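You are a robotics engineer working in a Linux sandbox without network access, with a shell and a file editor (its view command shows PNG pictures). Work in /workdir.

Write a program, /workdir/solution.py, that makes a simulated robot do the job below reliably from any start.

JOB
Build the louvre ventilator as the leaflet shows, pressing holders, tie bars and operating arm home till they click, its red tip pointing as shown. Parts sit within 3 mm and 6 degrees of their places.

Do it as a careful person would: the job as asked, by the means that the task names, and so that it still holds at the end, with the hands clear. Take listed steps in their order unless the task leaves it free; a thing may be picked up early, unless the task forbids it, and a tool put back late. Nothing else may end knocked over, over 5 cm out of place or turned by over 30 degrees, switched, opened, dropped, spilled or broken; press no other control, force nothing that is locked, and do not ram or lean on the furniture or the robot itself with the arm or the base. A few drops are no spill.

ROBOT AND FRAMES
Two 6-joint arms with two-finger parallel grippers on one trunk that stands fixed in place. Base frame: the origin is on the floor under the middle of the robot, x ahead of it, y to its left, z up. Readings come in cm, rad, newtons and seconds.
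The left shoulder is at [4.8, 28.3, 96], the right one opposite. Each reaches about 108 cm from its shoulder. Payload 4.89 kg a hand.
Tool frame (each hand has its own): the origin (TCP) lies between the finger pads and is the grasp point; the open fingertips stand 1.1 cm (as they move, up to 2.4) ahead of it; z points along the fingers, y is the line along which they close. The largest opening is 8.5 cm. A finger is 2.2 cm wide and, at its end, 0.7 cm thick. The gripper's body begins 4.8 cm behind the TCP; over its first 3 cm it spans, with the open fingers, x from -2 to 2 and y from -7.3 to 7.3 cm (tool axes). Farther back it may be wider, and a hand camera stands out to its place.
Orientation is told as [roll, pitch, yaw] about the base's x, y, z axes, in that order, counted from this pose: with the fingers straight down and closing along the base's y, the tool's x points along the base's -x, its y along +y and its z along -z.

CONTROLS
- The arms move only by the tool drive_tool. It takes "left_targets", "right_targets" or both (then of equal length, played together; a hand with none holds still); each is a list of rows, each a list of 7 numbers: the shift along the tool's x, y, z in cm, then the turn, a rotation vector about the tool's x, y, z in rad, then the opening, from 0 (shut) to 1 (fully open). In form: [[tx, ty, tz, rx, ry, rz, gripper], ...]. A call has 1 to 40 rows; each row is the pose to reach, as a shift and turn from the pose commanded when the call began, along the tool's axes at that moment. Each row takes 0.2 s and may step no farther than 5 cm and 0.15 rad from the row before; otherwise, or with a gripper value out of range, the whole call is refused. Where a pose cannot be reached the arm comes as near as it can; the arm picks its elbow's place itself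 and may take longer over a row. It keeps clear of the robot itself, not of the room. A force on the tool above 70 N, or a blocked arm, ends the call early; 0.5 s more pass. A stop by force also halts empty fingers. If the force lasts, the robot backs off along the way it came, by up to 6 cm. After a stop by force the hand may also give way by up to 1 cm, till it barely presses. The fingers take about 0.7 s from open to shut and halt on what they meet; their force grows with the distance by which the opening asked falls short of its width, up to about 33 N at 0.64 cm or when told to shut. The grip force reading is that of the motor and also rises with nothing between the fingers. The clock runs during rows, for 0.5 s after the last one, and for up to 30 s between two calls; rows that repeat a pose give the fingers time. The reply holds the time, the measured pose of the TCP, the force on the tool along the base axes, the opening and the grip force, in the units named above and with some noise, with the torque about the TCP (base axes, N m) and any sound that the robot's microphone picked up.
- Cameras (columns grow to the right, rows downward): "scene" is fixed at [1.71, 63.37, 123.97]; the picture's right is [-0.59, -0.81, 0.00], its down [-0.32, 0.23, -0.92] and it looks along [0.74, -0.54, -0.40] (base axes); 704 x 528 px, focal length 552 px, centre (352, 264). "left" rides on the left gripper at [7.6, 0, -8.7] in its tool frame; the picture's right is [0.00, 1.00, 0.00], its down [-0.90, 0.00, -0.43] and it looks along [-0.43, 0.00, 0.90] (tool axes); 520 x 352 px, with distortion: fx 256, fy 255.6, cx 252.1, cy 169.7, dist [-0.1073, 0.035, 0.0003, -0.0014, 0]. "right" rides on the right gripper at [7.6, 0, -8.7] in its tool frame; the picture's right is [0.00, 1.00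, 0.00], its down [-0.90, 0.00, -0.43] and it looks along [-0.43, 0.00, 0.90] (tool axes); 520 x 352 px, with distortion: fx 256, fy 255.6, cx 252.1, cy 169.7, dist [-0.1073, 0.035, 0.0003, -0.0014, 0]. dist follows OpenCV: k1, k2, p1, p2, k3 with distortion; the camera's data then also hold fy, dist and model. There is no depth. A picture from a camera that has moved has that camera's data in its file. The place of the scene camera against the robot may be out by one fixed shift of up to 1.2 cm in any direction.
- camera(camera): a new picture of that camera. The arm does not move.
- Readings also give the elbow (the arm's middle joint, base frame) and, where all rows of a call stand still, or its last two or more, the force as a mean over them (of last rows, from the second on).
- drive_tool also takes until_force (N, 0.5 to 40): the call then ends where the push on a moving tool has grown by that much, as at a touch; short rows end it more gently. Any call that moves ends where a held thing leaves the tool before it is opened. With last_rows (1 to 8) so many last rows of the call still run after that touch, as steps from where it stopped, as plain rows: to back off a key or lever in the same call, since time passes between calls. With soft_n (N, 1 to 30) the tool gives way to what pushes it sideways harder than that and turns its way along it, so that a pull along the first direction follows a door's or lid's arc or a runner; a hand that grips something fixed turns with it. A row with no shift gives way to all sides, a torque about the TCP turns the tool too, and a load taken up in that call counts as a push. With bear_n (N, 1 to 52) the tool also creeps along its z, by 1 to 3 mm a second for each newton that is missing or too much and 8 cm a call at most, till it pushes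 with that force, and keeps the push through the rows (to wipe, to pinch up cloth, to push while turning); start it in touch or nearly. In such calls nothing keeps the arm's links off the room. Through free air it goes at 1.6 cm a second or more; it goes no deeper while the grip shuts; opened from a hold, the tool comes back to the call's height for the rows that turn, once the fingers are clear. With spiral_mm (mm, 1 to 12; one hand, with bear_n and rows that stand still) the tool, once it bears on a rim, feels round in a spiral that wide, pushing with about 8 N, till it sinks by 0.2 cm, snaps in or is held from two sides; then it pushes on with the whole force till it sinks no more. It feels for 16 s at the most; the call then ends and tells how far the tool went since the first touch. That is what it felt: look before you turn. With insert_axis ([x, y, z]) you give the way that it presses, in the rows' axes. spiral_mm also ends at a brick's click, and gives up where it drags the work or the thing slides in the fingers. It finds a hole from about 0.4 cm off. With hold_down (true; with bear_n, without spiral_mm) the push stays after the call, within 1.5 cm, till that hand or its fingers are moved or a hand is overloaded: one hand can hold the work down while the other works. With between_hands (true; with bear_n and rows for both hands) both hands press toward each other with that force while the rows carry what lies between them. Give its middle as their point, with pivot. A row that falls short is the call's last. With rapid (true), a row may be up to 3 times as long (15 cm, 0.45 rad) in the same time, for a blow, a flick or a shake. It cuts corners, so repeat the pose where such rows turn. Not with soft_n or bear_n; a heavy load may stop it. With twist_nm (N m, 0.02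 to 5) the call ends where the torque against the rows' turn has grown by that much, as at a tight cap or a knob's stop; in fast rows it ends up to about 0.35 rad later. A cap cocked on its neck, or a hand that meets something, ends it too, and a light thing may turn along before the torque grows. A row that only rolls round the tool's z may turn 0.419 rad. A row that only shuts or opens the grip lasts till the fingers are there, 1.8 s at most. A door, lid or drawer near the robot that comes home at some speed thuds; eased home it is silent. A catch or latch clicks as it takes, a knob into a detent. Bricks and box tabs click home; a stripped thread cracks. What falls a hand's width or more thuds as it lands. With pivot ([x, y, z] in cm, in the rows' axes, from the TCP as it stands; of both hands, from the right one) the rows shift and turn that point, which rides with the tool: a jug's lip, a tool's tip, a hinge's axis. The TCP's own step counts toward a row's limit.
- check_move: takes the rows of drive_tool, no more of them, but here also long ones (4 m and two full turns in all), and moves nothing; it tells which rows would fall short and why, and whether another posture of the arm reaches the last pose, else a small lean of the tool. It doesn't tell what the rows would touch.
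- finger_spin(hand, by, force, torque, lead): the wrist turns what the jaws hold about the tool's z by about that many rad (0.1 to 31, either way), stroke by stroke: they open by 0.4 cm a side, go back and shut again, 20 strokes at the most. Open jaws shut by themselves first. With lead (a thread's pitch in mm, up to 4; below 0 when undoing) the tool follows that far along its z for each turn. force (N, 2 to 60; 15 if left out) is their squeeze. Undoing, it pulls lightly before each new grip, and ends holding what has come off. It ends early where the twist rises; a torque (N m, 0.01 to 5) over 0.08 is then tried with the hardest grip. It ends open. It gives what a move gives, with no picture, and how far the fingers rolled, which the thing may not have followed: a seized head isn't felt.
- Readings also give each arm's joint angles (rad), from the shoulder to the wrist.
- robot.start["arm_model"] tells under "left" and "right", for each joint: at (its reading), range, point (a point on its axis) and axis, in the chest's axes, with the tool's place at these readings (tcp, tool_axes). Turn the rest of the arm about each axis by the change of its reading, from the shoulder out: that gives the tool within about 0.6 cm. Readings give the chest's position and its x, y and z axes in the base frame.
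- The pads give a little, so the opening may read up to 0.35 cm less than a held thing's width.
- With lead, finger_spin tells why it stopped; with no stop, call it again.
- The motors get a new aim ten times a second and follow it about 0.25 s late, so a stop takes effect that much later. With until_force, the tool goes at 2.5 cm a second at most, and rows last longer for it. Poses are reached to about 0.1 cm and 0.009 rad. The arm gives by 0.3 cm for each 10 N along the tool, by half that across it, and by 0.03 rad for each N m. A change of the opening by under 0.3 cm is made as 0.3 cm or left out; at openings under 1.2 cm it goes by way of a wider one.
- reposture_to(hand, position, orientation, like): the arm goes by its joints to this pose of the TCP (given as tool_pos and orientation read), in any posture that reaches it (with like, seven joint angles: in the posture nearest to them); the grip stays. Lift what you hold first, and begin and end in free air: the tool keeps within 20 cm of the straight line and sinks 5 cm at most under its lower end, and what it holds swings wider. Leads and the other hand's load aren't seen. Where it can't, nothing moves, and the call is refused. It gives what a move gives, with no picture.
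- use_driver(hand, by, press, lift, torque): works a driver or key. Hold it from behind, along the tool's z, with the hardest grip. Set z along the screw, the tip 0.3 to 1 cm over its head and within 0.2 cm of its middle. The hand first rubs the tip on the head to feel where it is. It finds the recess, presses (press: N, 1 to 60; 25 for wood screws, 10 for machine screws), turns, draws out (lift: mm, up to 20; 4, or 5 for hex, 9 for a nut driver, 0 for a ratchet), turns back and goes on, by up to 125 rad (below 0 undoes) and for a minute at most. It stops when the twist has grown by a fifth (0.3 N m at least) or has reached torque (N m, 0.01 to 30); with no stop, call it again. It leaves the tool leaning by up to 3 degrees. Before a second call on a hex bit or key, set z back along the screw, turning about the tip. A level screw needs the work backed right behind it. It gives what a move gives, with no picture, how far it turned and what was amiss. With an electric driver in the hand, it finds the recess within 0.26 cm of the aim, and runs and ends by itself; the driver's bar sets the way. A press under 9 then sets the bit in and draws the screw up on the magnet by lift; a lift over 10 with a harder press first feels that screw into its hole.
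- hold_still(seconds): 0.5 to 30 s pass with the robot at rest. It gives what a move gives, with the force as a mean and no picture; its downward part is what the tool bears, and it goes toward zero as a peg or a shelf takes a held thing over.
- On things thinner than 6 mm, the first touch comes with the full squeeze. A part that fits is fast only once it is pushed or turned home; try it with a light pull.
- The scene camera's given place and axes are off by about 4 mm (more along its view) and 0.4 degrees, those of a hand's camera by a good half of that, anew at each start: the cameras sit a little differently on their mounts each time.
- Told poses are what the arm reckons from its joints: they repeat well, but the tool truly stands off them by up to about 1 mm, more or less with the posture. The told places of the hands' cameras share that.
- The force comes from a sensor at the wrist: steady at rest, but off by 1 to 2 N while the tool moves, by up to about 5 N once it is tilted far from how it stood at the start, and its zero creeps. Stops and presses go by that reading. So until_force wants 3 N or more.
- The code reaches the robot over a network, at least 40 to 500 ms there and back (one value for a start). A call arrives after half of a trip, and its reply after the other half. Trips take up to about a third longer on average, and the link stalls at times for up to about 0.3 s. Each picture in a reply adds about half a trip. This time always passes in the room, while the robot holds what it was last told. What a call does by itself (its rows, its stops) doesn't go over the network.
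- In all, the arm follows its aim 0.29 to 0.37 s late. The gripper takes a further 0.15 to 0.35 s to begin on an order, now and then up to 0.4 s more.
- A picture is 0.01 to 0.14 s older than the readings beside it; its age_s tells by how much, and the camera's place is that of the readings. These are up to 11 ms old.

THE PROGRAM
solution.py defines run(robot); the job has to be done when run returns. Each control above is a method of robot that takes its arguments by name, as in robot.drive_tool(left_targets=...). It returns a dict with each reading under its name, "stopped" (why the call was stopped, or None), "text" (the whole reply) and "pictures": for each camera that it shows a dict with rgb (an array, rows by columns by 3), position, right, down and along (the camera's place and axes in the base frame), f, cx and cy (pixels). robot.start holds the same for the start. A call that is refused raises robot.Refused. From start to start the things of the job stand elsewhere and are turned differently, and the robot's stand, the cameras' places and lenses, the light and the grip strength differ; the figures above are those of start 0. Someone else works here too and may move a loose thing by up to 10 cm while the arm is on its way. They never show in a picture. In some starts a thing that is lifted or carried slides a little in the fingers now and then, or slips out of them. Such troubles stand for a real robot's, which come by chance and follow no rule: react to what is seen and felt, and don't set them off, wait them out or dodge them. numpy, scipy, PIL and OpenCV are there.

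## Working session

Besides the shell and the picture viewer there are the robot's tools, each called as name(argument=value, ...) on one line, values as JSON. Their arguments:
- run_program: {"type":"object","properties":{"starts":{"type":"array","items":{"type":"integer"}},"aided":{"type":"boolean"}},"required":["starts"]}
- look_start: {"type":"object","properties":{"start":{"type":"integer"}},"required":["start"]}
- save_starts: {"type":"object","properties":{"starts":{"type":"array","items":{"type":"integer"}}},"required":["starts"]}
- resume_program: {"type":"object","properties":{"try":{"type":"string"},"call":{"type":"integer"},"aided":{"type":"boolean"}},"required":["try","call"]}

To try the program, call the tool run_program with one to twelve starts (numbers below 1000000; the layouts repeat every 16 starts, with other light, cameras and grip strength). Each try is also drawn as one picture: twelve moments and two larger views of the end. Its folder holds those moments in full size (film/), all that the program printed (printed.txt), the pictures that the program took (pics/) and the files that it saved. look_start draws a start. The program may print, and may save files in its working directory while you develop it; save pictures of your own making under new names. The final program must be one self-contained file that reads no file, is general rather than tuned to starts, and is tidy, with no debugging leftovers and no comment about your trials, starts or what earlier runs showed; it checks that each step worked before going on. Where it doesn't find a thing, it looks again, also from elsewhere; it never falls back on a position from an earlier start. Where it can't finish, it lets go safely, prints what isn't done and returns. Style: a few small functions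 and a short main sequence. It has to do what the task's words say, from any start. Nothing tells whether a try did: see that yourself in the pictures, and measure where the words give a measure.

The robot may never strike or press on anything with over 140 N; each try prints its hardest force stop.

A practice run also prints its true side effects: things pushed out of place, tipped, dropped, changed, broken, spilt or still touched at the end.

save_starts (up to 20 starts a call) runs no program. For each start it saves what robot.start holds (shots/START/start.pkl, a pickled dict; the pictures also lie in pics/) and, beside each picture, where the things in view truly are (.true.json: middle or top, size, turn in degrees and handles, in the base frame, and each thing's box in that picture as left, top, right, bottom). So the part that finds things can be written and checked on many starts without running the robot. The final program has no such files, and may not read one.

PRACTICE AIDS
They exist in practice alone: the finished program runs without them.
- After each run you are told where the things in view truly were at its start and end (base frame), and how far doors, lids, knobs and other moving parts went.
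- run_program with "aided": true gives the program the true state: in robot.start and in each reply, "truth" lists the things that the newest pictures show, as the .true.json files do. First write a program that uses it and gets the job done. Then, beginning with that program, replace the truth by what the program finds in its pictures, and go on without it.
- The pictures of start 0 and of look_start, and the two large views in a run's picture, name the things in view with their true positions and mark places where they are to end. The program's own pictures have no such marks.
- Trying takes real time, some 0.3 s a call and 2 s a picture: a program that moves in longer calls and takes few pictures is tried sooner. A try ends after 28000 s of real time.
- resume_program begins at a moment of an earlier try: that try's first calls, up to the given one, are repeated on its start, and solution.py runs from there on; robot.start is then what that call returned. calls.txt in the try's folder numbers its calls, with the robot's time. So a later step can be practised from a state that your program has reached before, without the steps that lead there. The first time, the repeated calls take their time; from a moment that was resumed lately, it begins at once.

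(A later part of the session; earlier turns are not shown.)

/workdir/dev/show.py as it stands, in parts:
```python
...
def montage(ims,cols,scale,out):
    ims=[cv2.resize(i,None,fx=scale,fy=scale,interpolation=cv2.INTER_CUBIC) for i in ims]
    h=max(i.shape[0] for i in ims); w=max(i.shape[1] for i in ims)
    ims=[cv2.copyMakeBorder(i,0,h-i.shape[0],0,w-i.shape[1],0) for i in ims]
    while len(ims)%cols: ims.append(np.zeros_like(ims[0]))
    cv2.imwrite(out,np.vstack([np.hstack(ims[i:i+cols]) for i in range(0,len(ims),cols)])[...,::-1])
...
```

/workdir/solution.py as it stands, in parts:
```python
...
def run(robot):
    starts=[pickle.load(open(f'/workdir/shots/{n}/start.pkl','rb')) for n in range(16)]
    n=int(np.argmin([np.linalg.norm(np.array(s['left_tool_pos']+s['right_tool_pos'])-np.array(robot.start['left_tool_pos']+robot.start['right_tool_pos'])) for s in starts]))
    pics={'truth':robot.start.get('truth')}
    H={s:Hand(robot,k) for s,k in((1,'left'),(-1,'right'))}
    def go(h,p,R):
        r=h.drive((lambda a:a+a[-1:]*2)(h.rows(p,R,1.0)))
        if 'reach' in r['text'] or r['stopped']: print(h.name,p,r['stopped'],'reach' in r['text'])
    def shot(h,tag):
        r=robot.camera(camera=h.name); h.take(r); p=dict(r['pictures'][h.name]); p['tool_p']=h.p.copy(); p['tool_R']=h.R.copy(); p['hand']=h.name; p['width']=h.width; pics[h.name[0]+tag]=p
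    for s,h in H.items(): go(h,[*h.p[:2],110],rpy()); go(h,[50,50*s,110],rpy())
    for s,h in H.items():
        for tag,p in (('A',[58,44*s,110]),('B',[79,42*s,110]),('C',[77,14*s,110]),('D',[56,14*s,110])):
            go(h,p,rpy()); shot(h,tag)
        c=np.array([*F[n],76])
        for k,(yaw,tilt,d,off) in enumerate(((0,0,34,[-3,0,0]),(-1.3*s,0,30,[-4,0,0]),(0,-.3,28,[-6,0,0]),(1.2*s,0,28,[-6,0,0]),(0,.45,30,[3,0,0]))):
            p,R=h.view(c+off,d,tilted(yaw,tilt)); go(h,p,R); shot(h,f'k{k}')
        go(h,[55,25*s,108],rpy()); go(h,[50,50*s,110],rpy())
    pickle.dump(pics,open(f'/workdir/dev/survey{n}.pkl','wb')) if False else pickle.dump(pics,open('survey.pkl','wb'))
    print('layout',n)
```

run_program(starts=[1,2,3,4,5,6,7,8], aided=true)

```text
start 1: the program crashed; ended at 11 s after 6 calls; force stops 0; side effects: none; picture: runs/010_start1/film.png
truly, at the start (base frame, cm): frosted slat middle [75.6, 48.1, 78.6], turned -80.0 degrees; frosted slat middle [76.3, 44.2, 78.6], turned -80.0 degrees; frosted slat middle [77.1, 40.2, 78.6], turned -80.0 degrees; frosted slat middle [77.8, 36.3, 78.6], turned -80.0 degrees; frosted slat middle [78.5, 32.4, 78.6], turned -80.0 degrees; blade holder middle [70.9, -19.2, 80.0], turned -93.0 degrees; blade holder middle [70.7, -23.8, 80.0], turned -93.0 degrees; blade holder middle [75.9, -19.4, 80.0], turned -93.0 degrees; blade holder middle [75.7, -24.0, 80.0], turned -93.0 degrees; blade holder middle [80.9, -19.7, 80.0], turned -93.0 degrees; blade holder middle [80.7, -24.3, 80.0], turned -93.0 degrees; blade holder middle [85.9, -19.9, 80.0], turned -93.0 degrees; blade holder middle [85.7, -24.5, 80.0], turned -93.0 degrees; blade holder middle [90.9, -20.2, 80.0], turned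 -93.0 degrees; blade holder middle [90.7, -24.8, 80.0], turned -93.0 degrees; tie bar middle [97.5, -31.3, 74.5], turned 0.0 degrees
truly, at the end (base frame, cm): frosted slat middle [75.6, 48.1, 78.6], turned -80.0 degrees; frosted slat middle [76.3, 44.2, 78.6], turned -80.0 degrees; frosted slat middle [77.1, 40.2, 78.6], turned -80.0 degrees; frosted slat middle [77.8, 36.3, 78.6], turned -80.0 degrees; frosted slat middle [78.5, 32.4, 78.6], turned -80.0 degrees; blade holder middle [70.9, -19.2, 80.0], turned -93.0 degrees; blade holder middle [70.7, -23.8, 80.0], turned -93.0 degrees; blade holder middle [75.9, -19.4, 80.0], turned -93.0 degrees; blade holder middle [75.7, -24.0, 80.0], turned -93.0 degrees; blade holder middle [80.9, -19.7, 80.0], turned -93.0 degrees; blade holder middle [80.7, -24.3, 80.0], turned -93.0 degrees; blade holder middle [85.9, -19.9, 80.0], turned -93.0 degrees; blade holder middle [85.7, -24.5, 80.0], turned -93.0 degrees; blade holder middle [90.9, -20.2, 80.0], turned -93.0 degrees; blade holder middle [90.7, -24.8, 80.0], turned -93.0 degrees; tie bar middle [97.5, -31.3, 74.5], turned 0.0 degrees
Traceback (most recent call last):
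  File "solution.py", line 17, in run
    go(h,p,rpy()); shot(h,tag)
                   ~~~~^^^^^^^
  File "solution.py", line 13, in shot
    r=robot.camera(camera=h.name); h.take(r); p=dict(r['pictures'][h.name]); p['tool_p']=h.p.copy(); p['tool_R']=h.R.copy(); p['hand']=h.name; p['width']=h.width; pics[h.name[0]+tag]=p
                                   ~~~~~~^^^
  File "/workdir/dev/base.py", line 25, in take
    s.p=np.array(r[n+'_tool_pos'],float); s.R=rpy(*r[n+'_orientation']); s.width=r[n+'_gripper_width']
                 ~^^^^^^^^^^^^^^^
KeyError: 'left_tool_pos'

start 2: the program crashed; ended at 10 s after 6 calls; force stops 0; side effects: none; picture: runs/010_start2/film.png
truly, at the start (base frame, cm): frosted slat middle [91.5, 41.6, 78.6], turned -110.0 degrees; frosted slat middle [90.1, 37.8, 78.6], turned -110.0 degrees; frosted slat middle [88.8, 34.0, 78.6], turned -110.0 degrees; frosted slat middle [87.4, 30.3, 78.6], turned -110.0 degrees; frosted slat middle [86.0, 26.5, 78.6], turned -110.0 degrees; blade holder middle [71.3, -26.1, 80.0], turned -92.0 degrees; blade holder middle [71.1, -30.7, 80.0], turned -92.0 degrees; blade holder middle [76.2, -26.3, 80.0], turned -92.0 degrees; blade holder middle [76.1, -30.9, 80.0], turned -92.0 degrees; blade holder middle [81.2, -26.5, 80.0], turned -92.0 degrees; blade holder middle [81.1, -31.1, 80.0], turned -92.0 degrees; blade holder middle [86.2, -26.7, 80.0], turned -92.0 degrees; blade holder middle [86.1, -31.3, 80.0], turned -92.0 degrees; blade holder middle [91.2, -26.9, 80.0], turned -92.0 degrees; blade holder middle [91.1, -31.5, 80.0], turned -92.0 degrees; tie bar middle [77.6, -37.7, 74.5], turned -2.0 degrees
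truly, at the end (base frame, cm): frosted slat middle [91.5, 41.6, 78.6], turned -110.0 degrees; frosted slat middle [90.1, 37.8, 78.6], turned -110.0 degrees; frosted slat middle [88.8, 34.0, 78.6], turned -110.0 degrees; frosted slat middle [87.4, 30.3, 78.6], turned -110.0 degrees; frosted slat middle [86.0, 26.5, 78.6], turned -110.0 degrees; blade holder middle [71.3, -26.1, 80.0], turned -92.0 degrees; blade holder middle [71.1, -30.7, 80.0], turned -92.0 degrees; blade holder middle [76.2, -26.3, 80.0], turned -92.0 degrees; blade holder middle [76.1, -30.9, 80.0], turned -92.0 degrees; blade holder middle [81.2, -26.5, 80.0], turned -92.0 degrees; blade holder middle [81.1, -31.1, 80.0], turned -92.0 degrees; blade holder middle [86.2, -26.7, 80.0], turned -92.0 degrees; blade holder middle [86.1, -31.3, 80.0], turned -92.0 degrees; blade holder middle [91.2, -26.9, 80.0], turned -92.0 degrees; blade holder middle [91.1, -31.5, 80.0], turned -92.0 degrees; tie bar middle [77.6, -37.7, 74.5], turned -2.0 degrees
Traceback (most recent call last):
  File "solution.py", line 17, in run
    go(h,p,rpy()); shot(h,tag)
                   ~~~~^^^^^^^
  File "solution.py", line 13, in shot
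    r=robot.camera(camera=h.name); h.take(r); p=dict(r['pictures'][h.name]); p['tool_p']=h.p.copy(); p['tool_R']=h.R.copy(); p['hand']=h.name; p['width']=h.width; pics[h.name[0]+tag]=p
                                   ~~~~~~^^^
  File "/workdir/dev/base.py", line 25, in take
    s.p=np.array(r[n+'_tool_pos'],float); s.R=rpy(*r[n+'_orientation']); s.width=r[n+'_gripper_width']
                 ~^^^^^^^^^^^^^^^
KeyError: 'left_tool_pos'

start 3: the program crashed; ended at 11 s after 6 calls; force stops 0; side effects: none; picture: runs/010_start3/film.png
truly, at the start (base frame, cm): frosted slat middle [91.4, 39.3, 78.6], turned -105.0 degrees; frosted slat middle [90.3, 35.4, 78.6], turned -105.0 degrees; frosted slat middle [89.3, 31.6, 78.6], turned -105.0 degrees; frosted slat middle [88.2, 27.7, 78.6], turned -105.0 degrees; frosted slat middle [87.2, 23.9, 78.6], turned -105.0 degrees; blade holder middle [73.9, -30.2, 80.0], turned -95.0 degrees; blade holder middle [73.5, -34.8, 80.0], turned -95.0 degrees; blade holder middle [78.9, -30.7, 80.0], turned -95.0 degrees; blade holder middle [78.5, -35.3, 80.0], turned -95.0 degrees; blade holder middle [83.9, -31.2, 80.0], turned -95.0 degrees; blade holder middle [83.5, -35.8, 80.0], turned -95.0 degrees; blade holder middle [88.9, -31.6, 80.0], turned -95.0 degrees; blade holder middle [88.4, -36.2, 80.0], turned -95.0 degrees; blade holder middle [93.8, -32.1, 80.0], turned -95.0 degrees; blade holder middle [93.4, -36.7, 80.0], turned -95.0 degrees; tie bar middle [83.2, -42.5, 74.5], turned -4.0 degrees
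truly, at the end (base frame, cm): frosted slat middle [91.4, 39.3, 78.6], turned -105.0 degrees; frosted slat middle [90.3, 35.4, 78.6], turned -105.0 degrees; frosted slat middle [89.3, 31.6, 78.6], turned -105.0 degrees; frosted slat middle [88.2, 27.7, 78.6], turned -105.0 degrees; frosted slat middle [87.2, 23.9, 78.6], turned -105.0 degrees; blade holder middle [73.9, -30.2, 80.0], turned -95.0 degrees; blade holder middle [73.5, -34.8, 80.0], turned -95.0 degrees; blade holder middle [78.9, -30.7, 80.0], turned -95.0 degrees; blade holder middle [78.5, -35.3, 80.0], turned -95.0 degrees; blade holder middle [83.9, -31.2, 80.0], turned -95.0 degrees; blade holder middle [83.5, -35.8, 80.0], turned -95.0 degrees; blade holder middle [88.9, -31.6, 80.0], turned -95.0 degrees; blade holder middle [88.4, -36.2, 80.0], turned -95.0 degrees; blade holder middle [93.8, -32.1, 80.0], turned -95.0 degrees; blade holder middle [93.4, -36.7, 80.0], turned -95.0 degrees; tie bar middle [83.2, -42.5, 74.5], turned -4.0 degrees
Traceback (most recent call last):
  File "solution.py", line 17, in run
    go(h,p,rpy()); shot(h,tag)
                   ~~~~^^^^^^^
  File "solution.py", line 13, in shot
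    r=robot.camera(camera=h.name); h.take(r); p=dict(r['pictures'][h.name]); p['tool_p']=h.p.copy(); p['tool_R']=h.R.copy(); p['hand']=h.name; p['width']=h.width; pics[h.name[0]+tag]=p
                                   ~~~~~~^^^
  File "/workdir/dev/base.py", line 25, in take
    s.p=np.array(r[n+'_tool_pos'],float); s.R=rpy(*r[n+'_orientation']); s.width=r[n+'_gripper_width']
                 ~^^^^^^^^^^^^^^^
KeyError: 'left_tool_pos'

start 4: the program crashed; ended at 12 s after 6 calls; force stops 0; side effects: none; picture: runs/010_start4/film.png
truly, at the start (base frame, cm): frosted slat middle [89.3, 35.1, 78.6], turned -116.0 degrees; frosted slat middle [87.6, 31.5, 78.6], turned -116.0 degrees; frosted slat middle [85.9, 27.9, 78.6], turned -116.0 degrees; frosted slat middle [84.1, 24.3, 78.6], turned -116.0 degrees; frosted slat middle [82.4, 20.7, 78.6], turned -116.0 degrees; blade holder middle [70.2, -30.1, 80.0], turned -85.0 degrees; blade holder middle [70.6, -34.7, 80.0], turned -85.0 degrees; blade holder middle [75.1, -29.6, 80.0], turned -85.0 degrees; blade holder middle [75.6, -34.2, 80.0], turned -85.0 degrees; blade holder middle [80.1, -29.2, 80.0], turned -85.0 degrees; blade holder middle [80.5, -33.7, 80.0], turned -85.0 degrees; blade holder middle [85.1, -28.7, 80.0], turned -85.0 degrees; blade holder middle [85.5, -33.3, 80.0], turned -85.0 degrees; blade holder middle [90.1, -28.2, 80.0], turned -85.0 degrees; blade holder middle [90.5, -32.8, 80.0], turned -85.0 degrees; tie bar middle [81.2, -51.2, 74.5], turned -10.0 degrees
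truly, at the end (base frame, cm): frosted slat middle [89.3, 35.1, 78.6], turned -116.0 degrees; frosted slat middle [87.6, 31.5, 78.6], turned -116.0 degrees; frosted slat middle [85.9, 27.9, 78.6], turned -116.0 degrees; frosted slat middle [84.1, 24.3, 78.6], turned -116.0 degrees; frosted slat middle [82.4, 20.7, 78.6], turned -116.0 degrees; blade holder middle [70.2, -30.1, 80.0], turned -85.0 degrees; blade holder middle [70.6, -34.7, 80.0], turned -85.0 degrees; blade holder middle [75.1, -29.6, 80.0], turned -85.0 degrees; blade holder middle [75.6, -34.2, 80.0], turned -85.0 degrees; blade holder middle [80.1, -29.2, 80.0], turned -85.0 degrees; blade holder middle [80.5, -33.7, 80.0], turned -85.0 degrees; blade holder middle [85.1, -28.7, 80.0], turned -85.0 degrees; blade holder middle [85.5, -33.3, 80.0], turned -85.0 degrees; blade holder middle [90.1, -28.2, 80.0], turned -85.0 degrees; blade holder middle [90.5, -32.8, 80.0], turned -85.0 degrees; tie bar middle [81.2, -51.2, 74.5], turned -10.0 degrees
Traceback (most recent call last):
  File "solution.py", line 17, in run
    go(h,p,rpy()); shot(h,tag)
                   ~~~~^^^^^^^
  File "solution.py", line 13, in shot
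    r=robot.camera(camera=h.name); h.take(r); p=dict(r['pictures'][h.name]); p['tool_p']=h.p.copy(); p['tool_R']=h.R.copy(); p['hand']=h.name; p['width']=h.width; pics[h.name[0]+tag]=p
                                   ~~~~~~^^^
  File "/workdir/dev/base.py", line 25, in take
    s.p=np.array(r[n+'_tool_pos'],float); s.R=rpy(*r[n+'_orientation']); s.width=r[n+'_gripper_width']
                 ~^^^^^^^^^^^^^^^
KeyError: 'left_tool_pos'

start 5: the program crashed; ended at 13 s after 6 calls; force stops 0; side effects: none; picture: runs/010_start5/film.png
truly, at the start (base frame, cm): frosted slat middle [82.8, 41.2, 78.6], turned -68.0 degrees; frosted slat middle [84.3, 37.4, 78.6], turned -68.0 degrees; frosted slat middle [85.8, 33.7, 78.6], turned -68.0 degrees; frosted slat middle [87.3, 30.0, 78.6], turned -68.0 degrees; frosted slat middle [88.8, 26.3, 78.6], turned -68.0 degrees; blade holder middle [75.4, -23.8, 80.0], turned -87.0 degrees; blade holder middle [75.7, -28.4, 80.0], turned -87.0 degrees; blade holder middle [80.4, -23.6, 80.0], turned -87.0 degrees; blade holder middle [80.7, -28.1, 80.0], turned -87.0 degrees; blade holder middle [85.4, -23.3, 80.0], turned -87.0 degrees; blade holder middle [85.7, -27.9, 80.0], turned -87.0 degrees; blade holder middle [90.4, -23.1, 80.0], turned -87.0 degrees; blade holder middle [90.7, -27.7, 80.0], turned -87.0 degrees; blade holder middle [95.4, -22.8, 80.0], turned -87.0 degrees; blade holder middle [95.7, -27.4, 80.0], turned -87.0 degrees; tie bar middle [87.0, -35.4, 74.5], turned 175.0 degrees
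truly, at the end (base frame, cm): frosted slat middle [82.8, 41.2, 78.6], turned -68.0 degrees; frosted slat middle [84.3, 37.4, 78.6], turned -68.0 degrees; frosted slat middle [85.8, 33.7, 78.6], turned -68.0 degrees; frosted slat middle [87.3, 30.0, 78.6], turned -68.0 degrees; frosted slat middle [88.8, 26.3, 78.6], turned -68.0 degrees; blade holder middle [75.4, -23.8, 80.0], turned -87.0 degrees; blade holder middle [75.7, -28.4, 80.0], turned -87.0 degrees; blade holder middle [80.4, -23.6, 80.0], turned -87.0 degrees; blade holder middle [80.7, -28.1, 80.0], turned -87.0 degrees; blade holder middle [85.4, -23.3, 80.0], turned -87.0 degrees; blade holder middle [85.7, -27.9, 80.0], turned -87.0 degrees; blade holder middle [90.4, -23.1, 80.0], turned -87.0 degrees; blade holder middle [90.7, -27.7, 80.0], turned -87.0 degrees; blade holder middle [95.4, -22.8, 80.0], turned -87.0 degrees; blade holder middle [95.7, -27.4, 80.0], turned -87.0 degrees; tie bar middle [87.0, -35.4, 74.5], turned 175.0 degrees
Traceback (most recent call last):
  File "solution.py", line 17, in run
    go(h,p,rpy()); shot(h,tag)
                   ~~~~^^^^^^^
  File "solution.py", line 13, in shot
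    r=robot.camera(camera=h.name); h.take(r); p=dict(r['pictures'][h.name]); p['tool_p']=h.p.copy(); p['tool_R']=h.R.copy(); p['hand']=h.name; p['width']=h.width; pics[h.name[0]+tag]=p
                                   ~~~~~~^^^
  File "/workdir/dev/base.py", line 25, in take
    s.p=np.array(r[n+'_tool_pos'],float); s.R=rpy(*r[n+'_orientation']); s.width=r[n+'_gripper_width']
                 ~^^^^^^^^^^^^^^^
KeyError: 'left_tool_pos'

start 6: the program crashed; ended at 11 s after 6 calls; force stops 0; side effects: none; picture: runs/010_start6/film.png
truly, at the start (base frame, cm): frosted slat middle [84.0, 54.7, 78.6], turned -85.0 degrees; frosted slat middle [84.4, 50.7, 78.6], turned -85.0 degrees; frosted slat middle [84.7, 46.7, 78.6], turned -85.0 degrees; frosted slat middle [85.0, 42.7, 78.6], turned -85.0 degrees; frosted slat middle [85.3, 38.8, 78.6], turned -85.0 degrees; blade holder middle [75.4, -7.7, 80.0], turned -94.0 degrees; blade holder middle [75.1, -12.2, 80.0], turned -94.0 degrees; blade holder middle [80.4, -8.0, 80.0], turned -94.0 degrees; blade holder middle [80.1, -12.6, 80.0], turned -94.0 degrees; blade holder middle [85.4, -8.3, 80.0], turned -94.0 degrees; blade holder middle [85.1, -12.9, 80.0], turned -94.0 degrees; blade holder middle [90.4, -8.6, 80.0], turned -94.0 degrees; blade holder middle [90.1, -13.2, 80.0], turned -94.0 degrees; blade holder middle [95.4, -9.0, 80.0], turned -94.0 degrees; blade holder middle [95.1, -13.6, 80.0], turned -94.0 degrees; tie bar middle [106.6, -23.2, 74.5], turned -6.0 degrees
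truly, at the end (base frame, cm): frosted slat middle [84.0, 54.7, 78.6], turned -85.0 degrees; frosted slat middle [84.4, 50.7, 78.6], turned -85.0 degrees; frosted slat middle [84.7, 46.7, 78.6], turned -85.0 degrees; frosted slat middle [85.0, 42.7, 78.6], turned -85.0 degrees; frosted slat middle [85.3, 38.8, 78.6], turned -85.0 degrees; blade holder middle [75.4, -7.7, 80.0], turned -94.0 degrees; blade holder middle [75.1, -12.2, 80.0], turned -94.0 degrees; blade holder middle [80.4, -8.0, 80.0], turned -94.0 degrees; blade holder middle [80.1, -12.6, 80.0], turned -94.0 degrees; blade holder middle [85.4, -8.3, 80.0], turned -94.0 degrees; blade holder middle [85.1, -12.9, 80.0], turned -94.0 degrees; blade holder middle [90.4, -8.6, 80.0], turned -94.0 degrees; blade holder middle [90.1, -13.2, 80.0], turned -94.0 degrees; blade holder middle [95.4, -9.0, 80.0], turned -94.0 degrees; blade holder middle [95.1, -13.6, 80.0], turned -94.0 degrees; tie bar middle [106.6, -23.2, 74.5], turned -6.0 degrees
Traceback (most recent call last):
  File "solution.py", line 17, in run
    go(h,p,rpy()); shot(h,tag)
                   ~~~~^^^^^^^
  File "solution.py", line 13, in shot
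    r=robot.camera(camera=h.name); h.take(r); p=dict(r['pictures'][h.name]); p['tool_p']=h.p.copy(); p['tool_R']=h.R.copy(); p['hand']=h.name; p['width']=h.width; pics[h.name[0]+tag]=p
                                   ~~~~~~^^^
  File "/workdir/dev/base.py", line 25, in take
    s.p=np.array(r[n+'_tool_pos'],float); s.R=rpy(*r[n+'_orientation']); s.width=r[n+'_gripper_width']
                 ~^^^^^^^^^^^^^^^
KeyError: 'left_tool_pos'

start 7: the program crashed; ended at 12 s after 6 calls; force stops 0; side effects: none; picture: runs/010_start7/film.png
truly, at the start (base frame, cm): frosted slat middle [80.2, 41.6, 78.6], turned -86.0 degrees; frosted slat middle [80.5, 37.6, 78.6], turned -86.0 degrees; frosted slat middle [80.8, 33.6, 78.6], turned -86.0 degrees; frosted slat middle [81.0, 29.6, 78.6], turned -86.0 degrees; frosted slat middle [81.3, 25.6, 78.6], turned -86.0 degrees; blade holder middle [76.4, -26.4, 80.0], turned -86.0 degrees; blade holder middle [76.7, -31.0, 80.0], turned -86.0 degrees; blade holder middle [81.4, -26.1, 80.0], turned -86.0 degrees; blade holder middle [81.7, -30.6, 80.0], turned -86.0 degrees; blade holder middle [86.3, -25.7, 80.0], turned -86.0 degrees; blade holder middle [86.7, -30.3, 80.0], turned -86.0 degrees; blade holder middle [91.3, -25.3, 80.0], turned -86.0 degrees; blade holder middle [91.7, -29.9, 80.0], turned -86.0 degrees; blade holder middle [96.3, -24.9, 80.0], turned -86.0 degrees; blade holder middle [96.7, -29.5, 80.0], turned -86.0 degrees; tie bar middle [87.2, -36.9, 74.5], turned 0.0 degrees
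truly, at the end (base frame, cm): frosted slat middle [80.2, 41.6, 78.6], turned -86.0 degrees; frosted slat middle [80.5, 37.6, 78.6], turned -86.0 degrees; frosted slat middle [80.8, 33.6, 78.6], turned -86.0 degrees; frosted slat middle [81.0, 29.6, 78.6], turned -86.0 degrees; frosted slat middle [81.3, 25.6, 78.6], turned -86.0 degrees; blade holder middle [76.4, -26.4, 80.0], turned -86.0 degrees; blade holder middle [76.7, -31.0, 80.0], turned -86.0 degrees; blade holder middle [81.4, -26.1, 80.0], turned -86.0 degrees; blade holder middle [81.7, -30.6, 80.0], turned -86.0 degrees; blade holder middle [86.3, -25.7, 80.0], turned -86.0 degrees; blade holder middle [86.7, -30.3, 80.0], turned -86.0 degrees; blade holder middle [91.3, -25.3, 80.0], turned -86.0 degrees; blade holder middle [91.7, -29.9, 80.0], turned -86.0 degrees; blade holder middle [96.3, -24.9, 80.0], turned -86.0 degrees; blade holder middle [96.7, -29.5, 80.0], turned -86.0 degrees; tie bar middle [87.2, -36.9, 74.5], turned 0.0 degrees
Traceback (most recent call last):
  File "solution.py", line 17, in run
    go(h,p,rpy()); shot(h,tag)
                   ~~~~^^^^^^^
  File "solution.py", line 13, in shot
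    r=robot.camera(camera=h.name); h.take(r); p=dict(r['pictures'][h.name]); p['tool_p']=h.p.copy(); p['tool_R']=h.R.copy(); p['hand']=h.name; p['width']=h.width; pics[h.name[0]+tag]=p
                                   ~~~~~~^^^
  File "/workdir/dev/base.py", line 25, in take
    s.p=np.array(r[n+'_tool_pos'],float); s.R=rpy(*r[n+'_orientation']); s.width=r[n+'_gripper_width']
                 ~^^^^^^^^^^^^^^^
KeyError: 'left_tool_pos'

start 8: the program crashed; ended at 12 s after 6 calls; force stops 0; side effects: none; picture: runs/010_start8/film.png
truly, at the start (base frame, cm): frosted slat middle [80.0, 47.0, 78.6], turned -69.0 degrees; frosted slat middle [81.4, 43.2, 78.6], turned -69.0 degrees; frosted slat middle [82.9, 39.5, 78.6], turned -69.0 degrees; frosted slat middle [84.3, 35.8, 78.6], turned -69.0 degrees; frosted slat middle [85.8, 32.0, 78.6], turned -69.0 degrees; blade holder middle [70.5, -21.4, 80.0], turned -84.0 degrees; blade holder middle [71.0, -26.0, 80.0], turned -84.0 degrees; blade holder middle [75.5, -20.9, 80.0], turned -84.0 degrees; blade holder middle [76.0, -25.5, 80.0], turned -84.0 degrees; blade holder middle [80.5, -20.4, 80.0], turned -84.0 degrees; blade holder middle [80.9, -24.9, 80.0], turned -84.0 degrees; blade holder middle [85.4, -19.8, 80.0], turned -84.0 degrees; blade holder middle [85.9, -24.4, 80.0], turned -84.0 degrees; blade holder middle [90.4, -19.3, 80.0], turned -84.0 degrees; blade holder middle [90.9, -23.9, 80.0], turned -84.0 degrees; tie bar middle [77.5, -32.0, 74.5], turned 0.0 degrees
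truly, at the end (base frame, cm): frosted slat middle [80.0, 47.0, 78.6], turned -69.0 degrees; frosted slat middle [81.4, 43.2, 78.6], turned -69.0 degrees; frosted slat middle [82.9, 39.5, 78.6], turned -69.0 degrees; frosted slat middle [84.3, 35.8, 78.6], turned -69.0 degrees; frosted slat middle [85.8, 32.0, 78.6], turned -69.0 degrees; blade holder middle [70.5, -21.4, 80.0], turned -84.0 degrees; blade holder middle [71.0, -26.0, 80.0], turned -84.0 degrees; blade holder middle [75.5, -20.9, 80.0], turned -84.0 degrees; blade holder middle [76.0, -25.5, 80.0], turned -84.0 degrees; blade holder middle [80.5, -20.4, 80.0], turned -84.0 degrees; blade holder middle [80.9, -24.9, 80.0], turned -84.0 degrees; blade holder middle [85.4, -19.8, 80.0], turned -84.0 degrees; blade holder middle [85.9, -24.4, 80.0], turned -84.0 degrees; blade holder middle [90.4, -19.3, 80.0], turned -84.0 degrees; blade holder middle [90.9, -23.9, 80.0], turned -84.0 degrees; tie bar middle [77.5, -32.0, 74.5], turned 0.0 degrees
Traceback (most recent call last):
  File "solution.py", line 17, in run
    go(h,p,rpy()); shot(h,tag)
                   ~~~~^^^^^^^
  File "solution.py", line 13, in shot
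    r=robot.camera(camera=h.name); h.take(r); p=dict(r['pictures'][h.name]); p['tool_p']=h.p.copy(); p['tool_R']=h.R.copy(); p['hand']=h.name; p['width']=h.width; pics[h.name[0]+tag]=p
                                   ~~~~~~^^^
  File "/workdir/dev/base.py", line 25, in take
    s.p=np.array(r[n+'_tool_pos'],float); s.R=rpy(*r[n+'_orientation']); s.width=r[n+'_gripper_width']
                 ~^^^^^^^^^^^^^^^
KeyError: 'left_tool_pos'
```

```bash
cd /workdir; sed -i "s/r=robot.camera(camera=h.name); h.take(r); p=/r=robot.camera(camera=h.name); p=/; s/pickle.dump(pics,open(f'\/workdir\/dev\/survey{n}.pkl','wb')) if False else //" solution.py; tail -3 solution.py
```

```text
        go(h,[55,25*s,108],rpy()); go(h,[50,50*s,110],rpy())
    pickle.dump(pics,open('survey.pkl','wb'))
    print('layout',n)
```

run_program(starts=[9], aided=true)

```text
start 9: the program ran to its end; ended at 81 s after 44 calls; force stops 0; side effects: none; picture: runs/011_start9/film.png
truly, at the start (base frame, cm): frosted slat middle [69.6, 43.1, 78.6], turned -84.0 degrees; frosted slat middle [70.0, 39.1, 78.6], turned -84.0 degrees; frosted slat middle [70.5, 35.1, 78.6], turned -84.0 degrees; frosted slat middle [70.9, 31.2, 78.6], turned -84.0 degrees; frosted slat middle [71.3, 27.2, 78.6], turned -84.0 degrees; blade holder middle [69.2, -25.8, 80.0], turned -88.0 degrees; blade holder middle [69.4, -30.4, 80.0], turned -88.0 degrees; blade holder middle [74.2, -25.7, 80.0], turned -88.0 degrees; blade holder middle [74.4, -30.3, 80.0], turned -88.0 degrees; blade holder middle [79.2, -25.5, 80.0], turned -88.0 degrees; blade holder middle [79.4, -30.1, 80.0], turned -88.0 degrees; blade holder middle [84.2, -25.4, 80.0], turned -88.0 degrees; blade holder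 middle [84.4, -30.0, 80.0], turned -88.0 degrees; blade holder middle [89.2, -25.2, 80.0], turned -88.0 degrees; blade holder middle [89.4, -29.8, 80.0], turned -88.0 degrees; tie bar middle [75.3, -46.0, 74.5], turned -45.0 degrees
truly, at the end (base frame, cm): frosted slat middle [69.6, 43.1, 78.6], turned -84.0 degrees; frosted slat middle [70.0, 39.1, 78.6], turned -84.0 degrees; frosted slat middle [70.5, 35.1, 78.6], turned -84.0 degrees; frosted slat middle [70.9, 31.2, 78.6], turned -84.0 degrees; frosted slat middle [71.3, 27.2, 78.6], turned -84.0 degrees; blade holder middle [69.2, -25.8, 80.0], turned -88.0 degrees; blade holder middle [69.4, -30.4, 80.0], turned -88.0 degrees; blade holder middle [74.2, -25.7, 80.0], turned -88.0 degrees; blade holder middle [74.4, -30.3, 80.0], turned -88.0 degrees; blade holder middle [79.2, -25.5, 80.0], turned -88.0 degrees; blade holder middle [79.4, -30.1, 80.0], turned -88.0 degrees; blade holder middle [84.2, -25.4, 80.0], turned -88.0 degrees; blade holder middle [84.4, -30.0, 80.0], turned -88.0 degrees; blade holder middle [89.2, -25.2, 80.0], turned -88.0 degrees; blade holder middle [89.4, -29.8, 80.0], turned -88.0 degrees; tie bar middle [75.3, -46.0, 74.5], turned -45.0 degrees
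layout 9
```

```bash
cd /workdir/dev; python3 -c "
from show import *
P=pickle.load(open('../runs/011_start9/survey.pkl','rb'))
ks=['lA','lB','lC','lD','rA','rB','rC','rD','rk0','rk1','rk2','rk3']
montage([P[k]['rgb'][::-1,::-1] for k in ks],4,0.85,'../view/a.png')"
```

```text
(no output)
```

View /workdir/view/a.png

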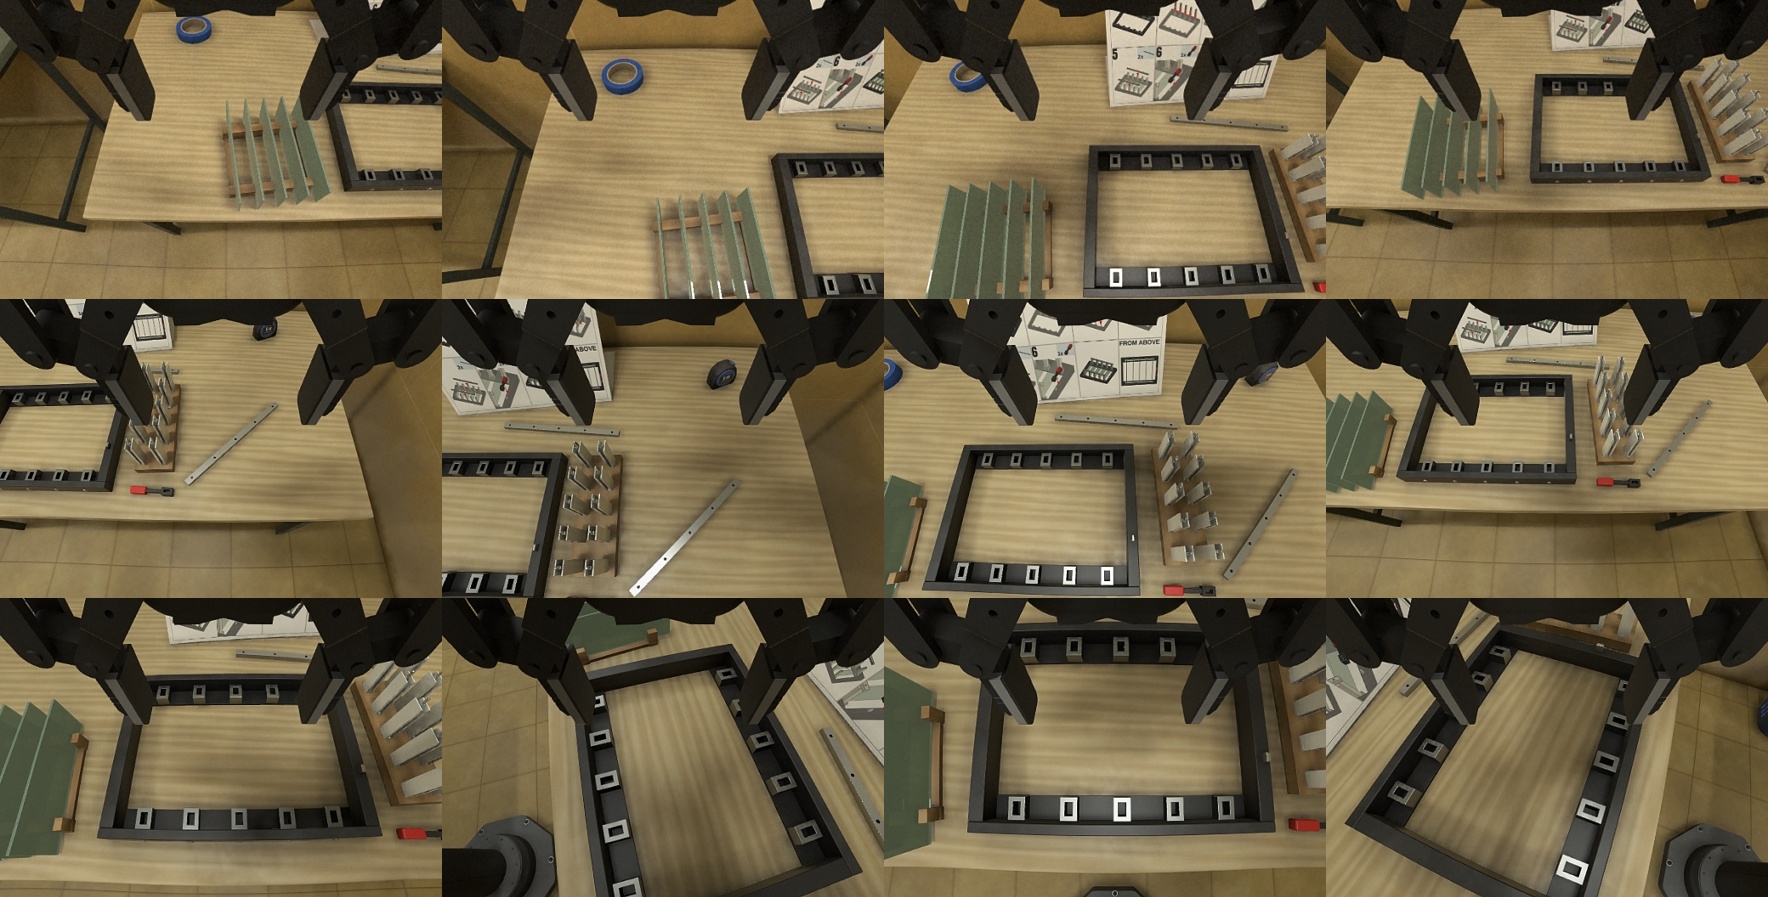

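```bash
cd /workdir/dev; python3 -c "
from show import *
S=[pickle.load(open(f'../shots/{n}/start.pkl','rb')) for n in range(16)]
montage([s['pictures']['right']['rgb'][::-1,::-1] for s in S],4,0.7,'../view/a.png')"
```

```text
(no output)
```

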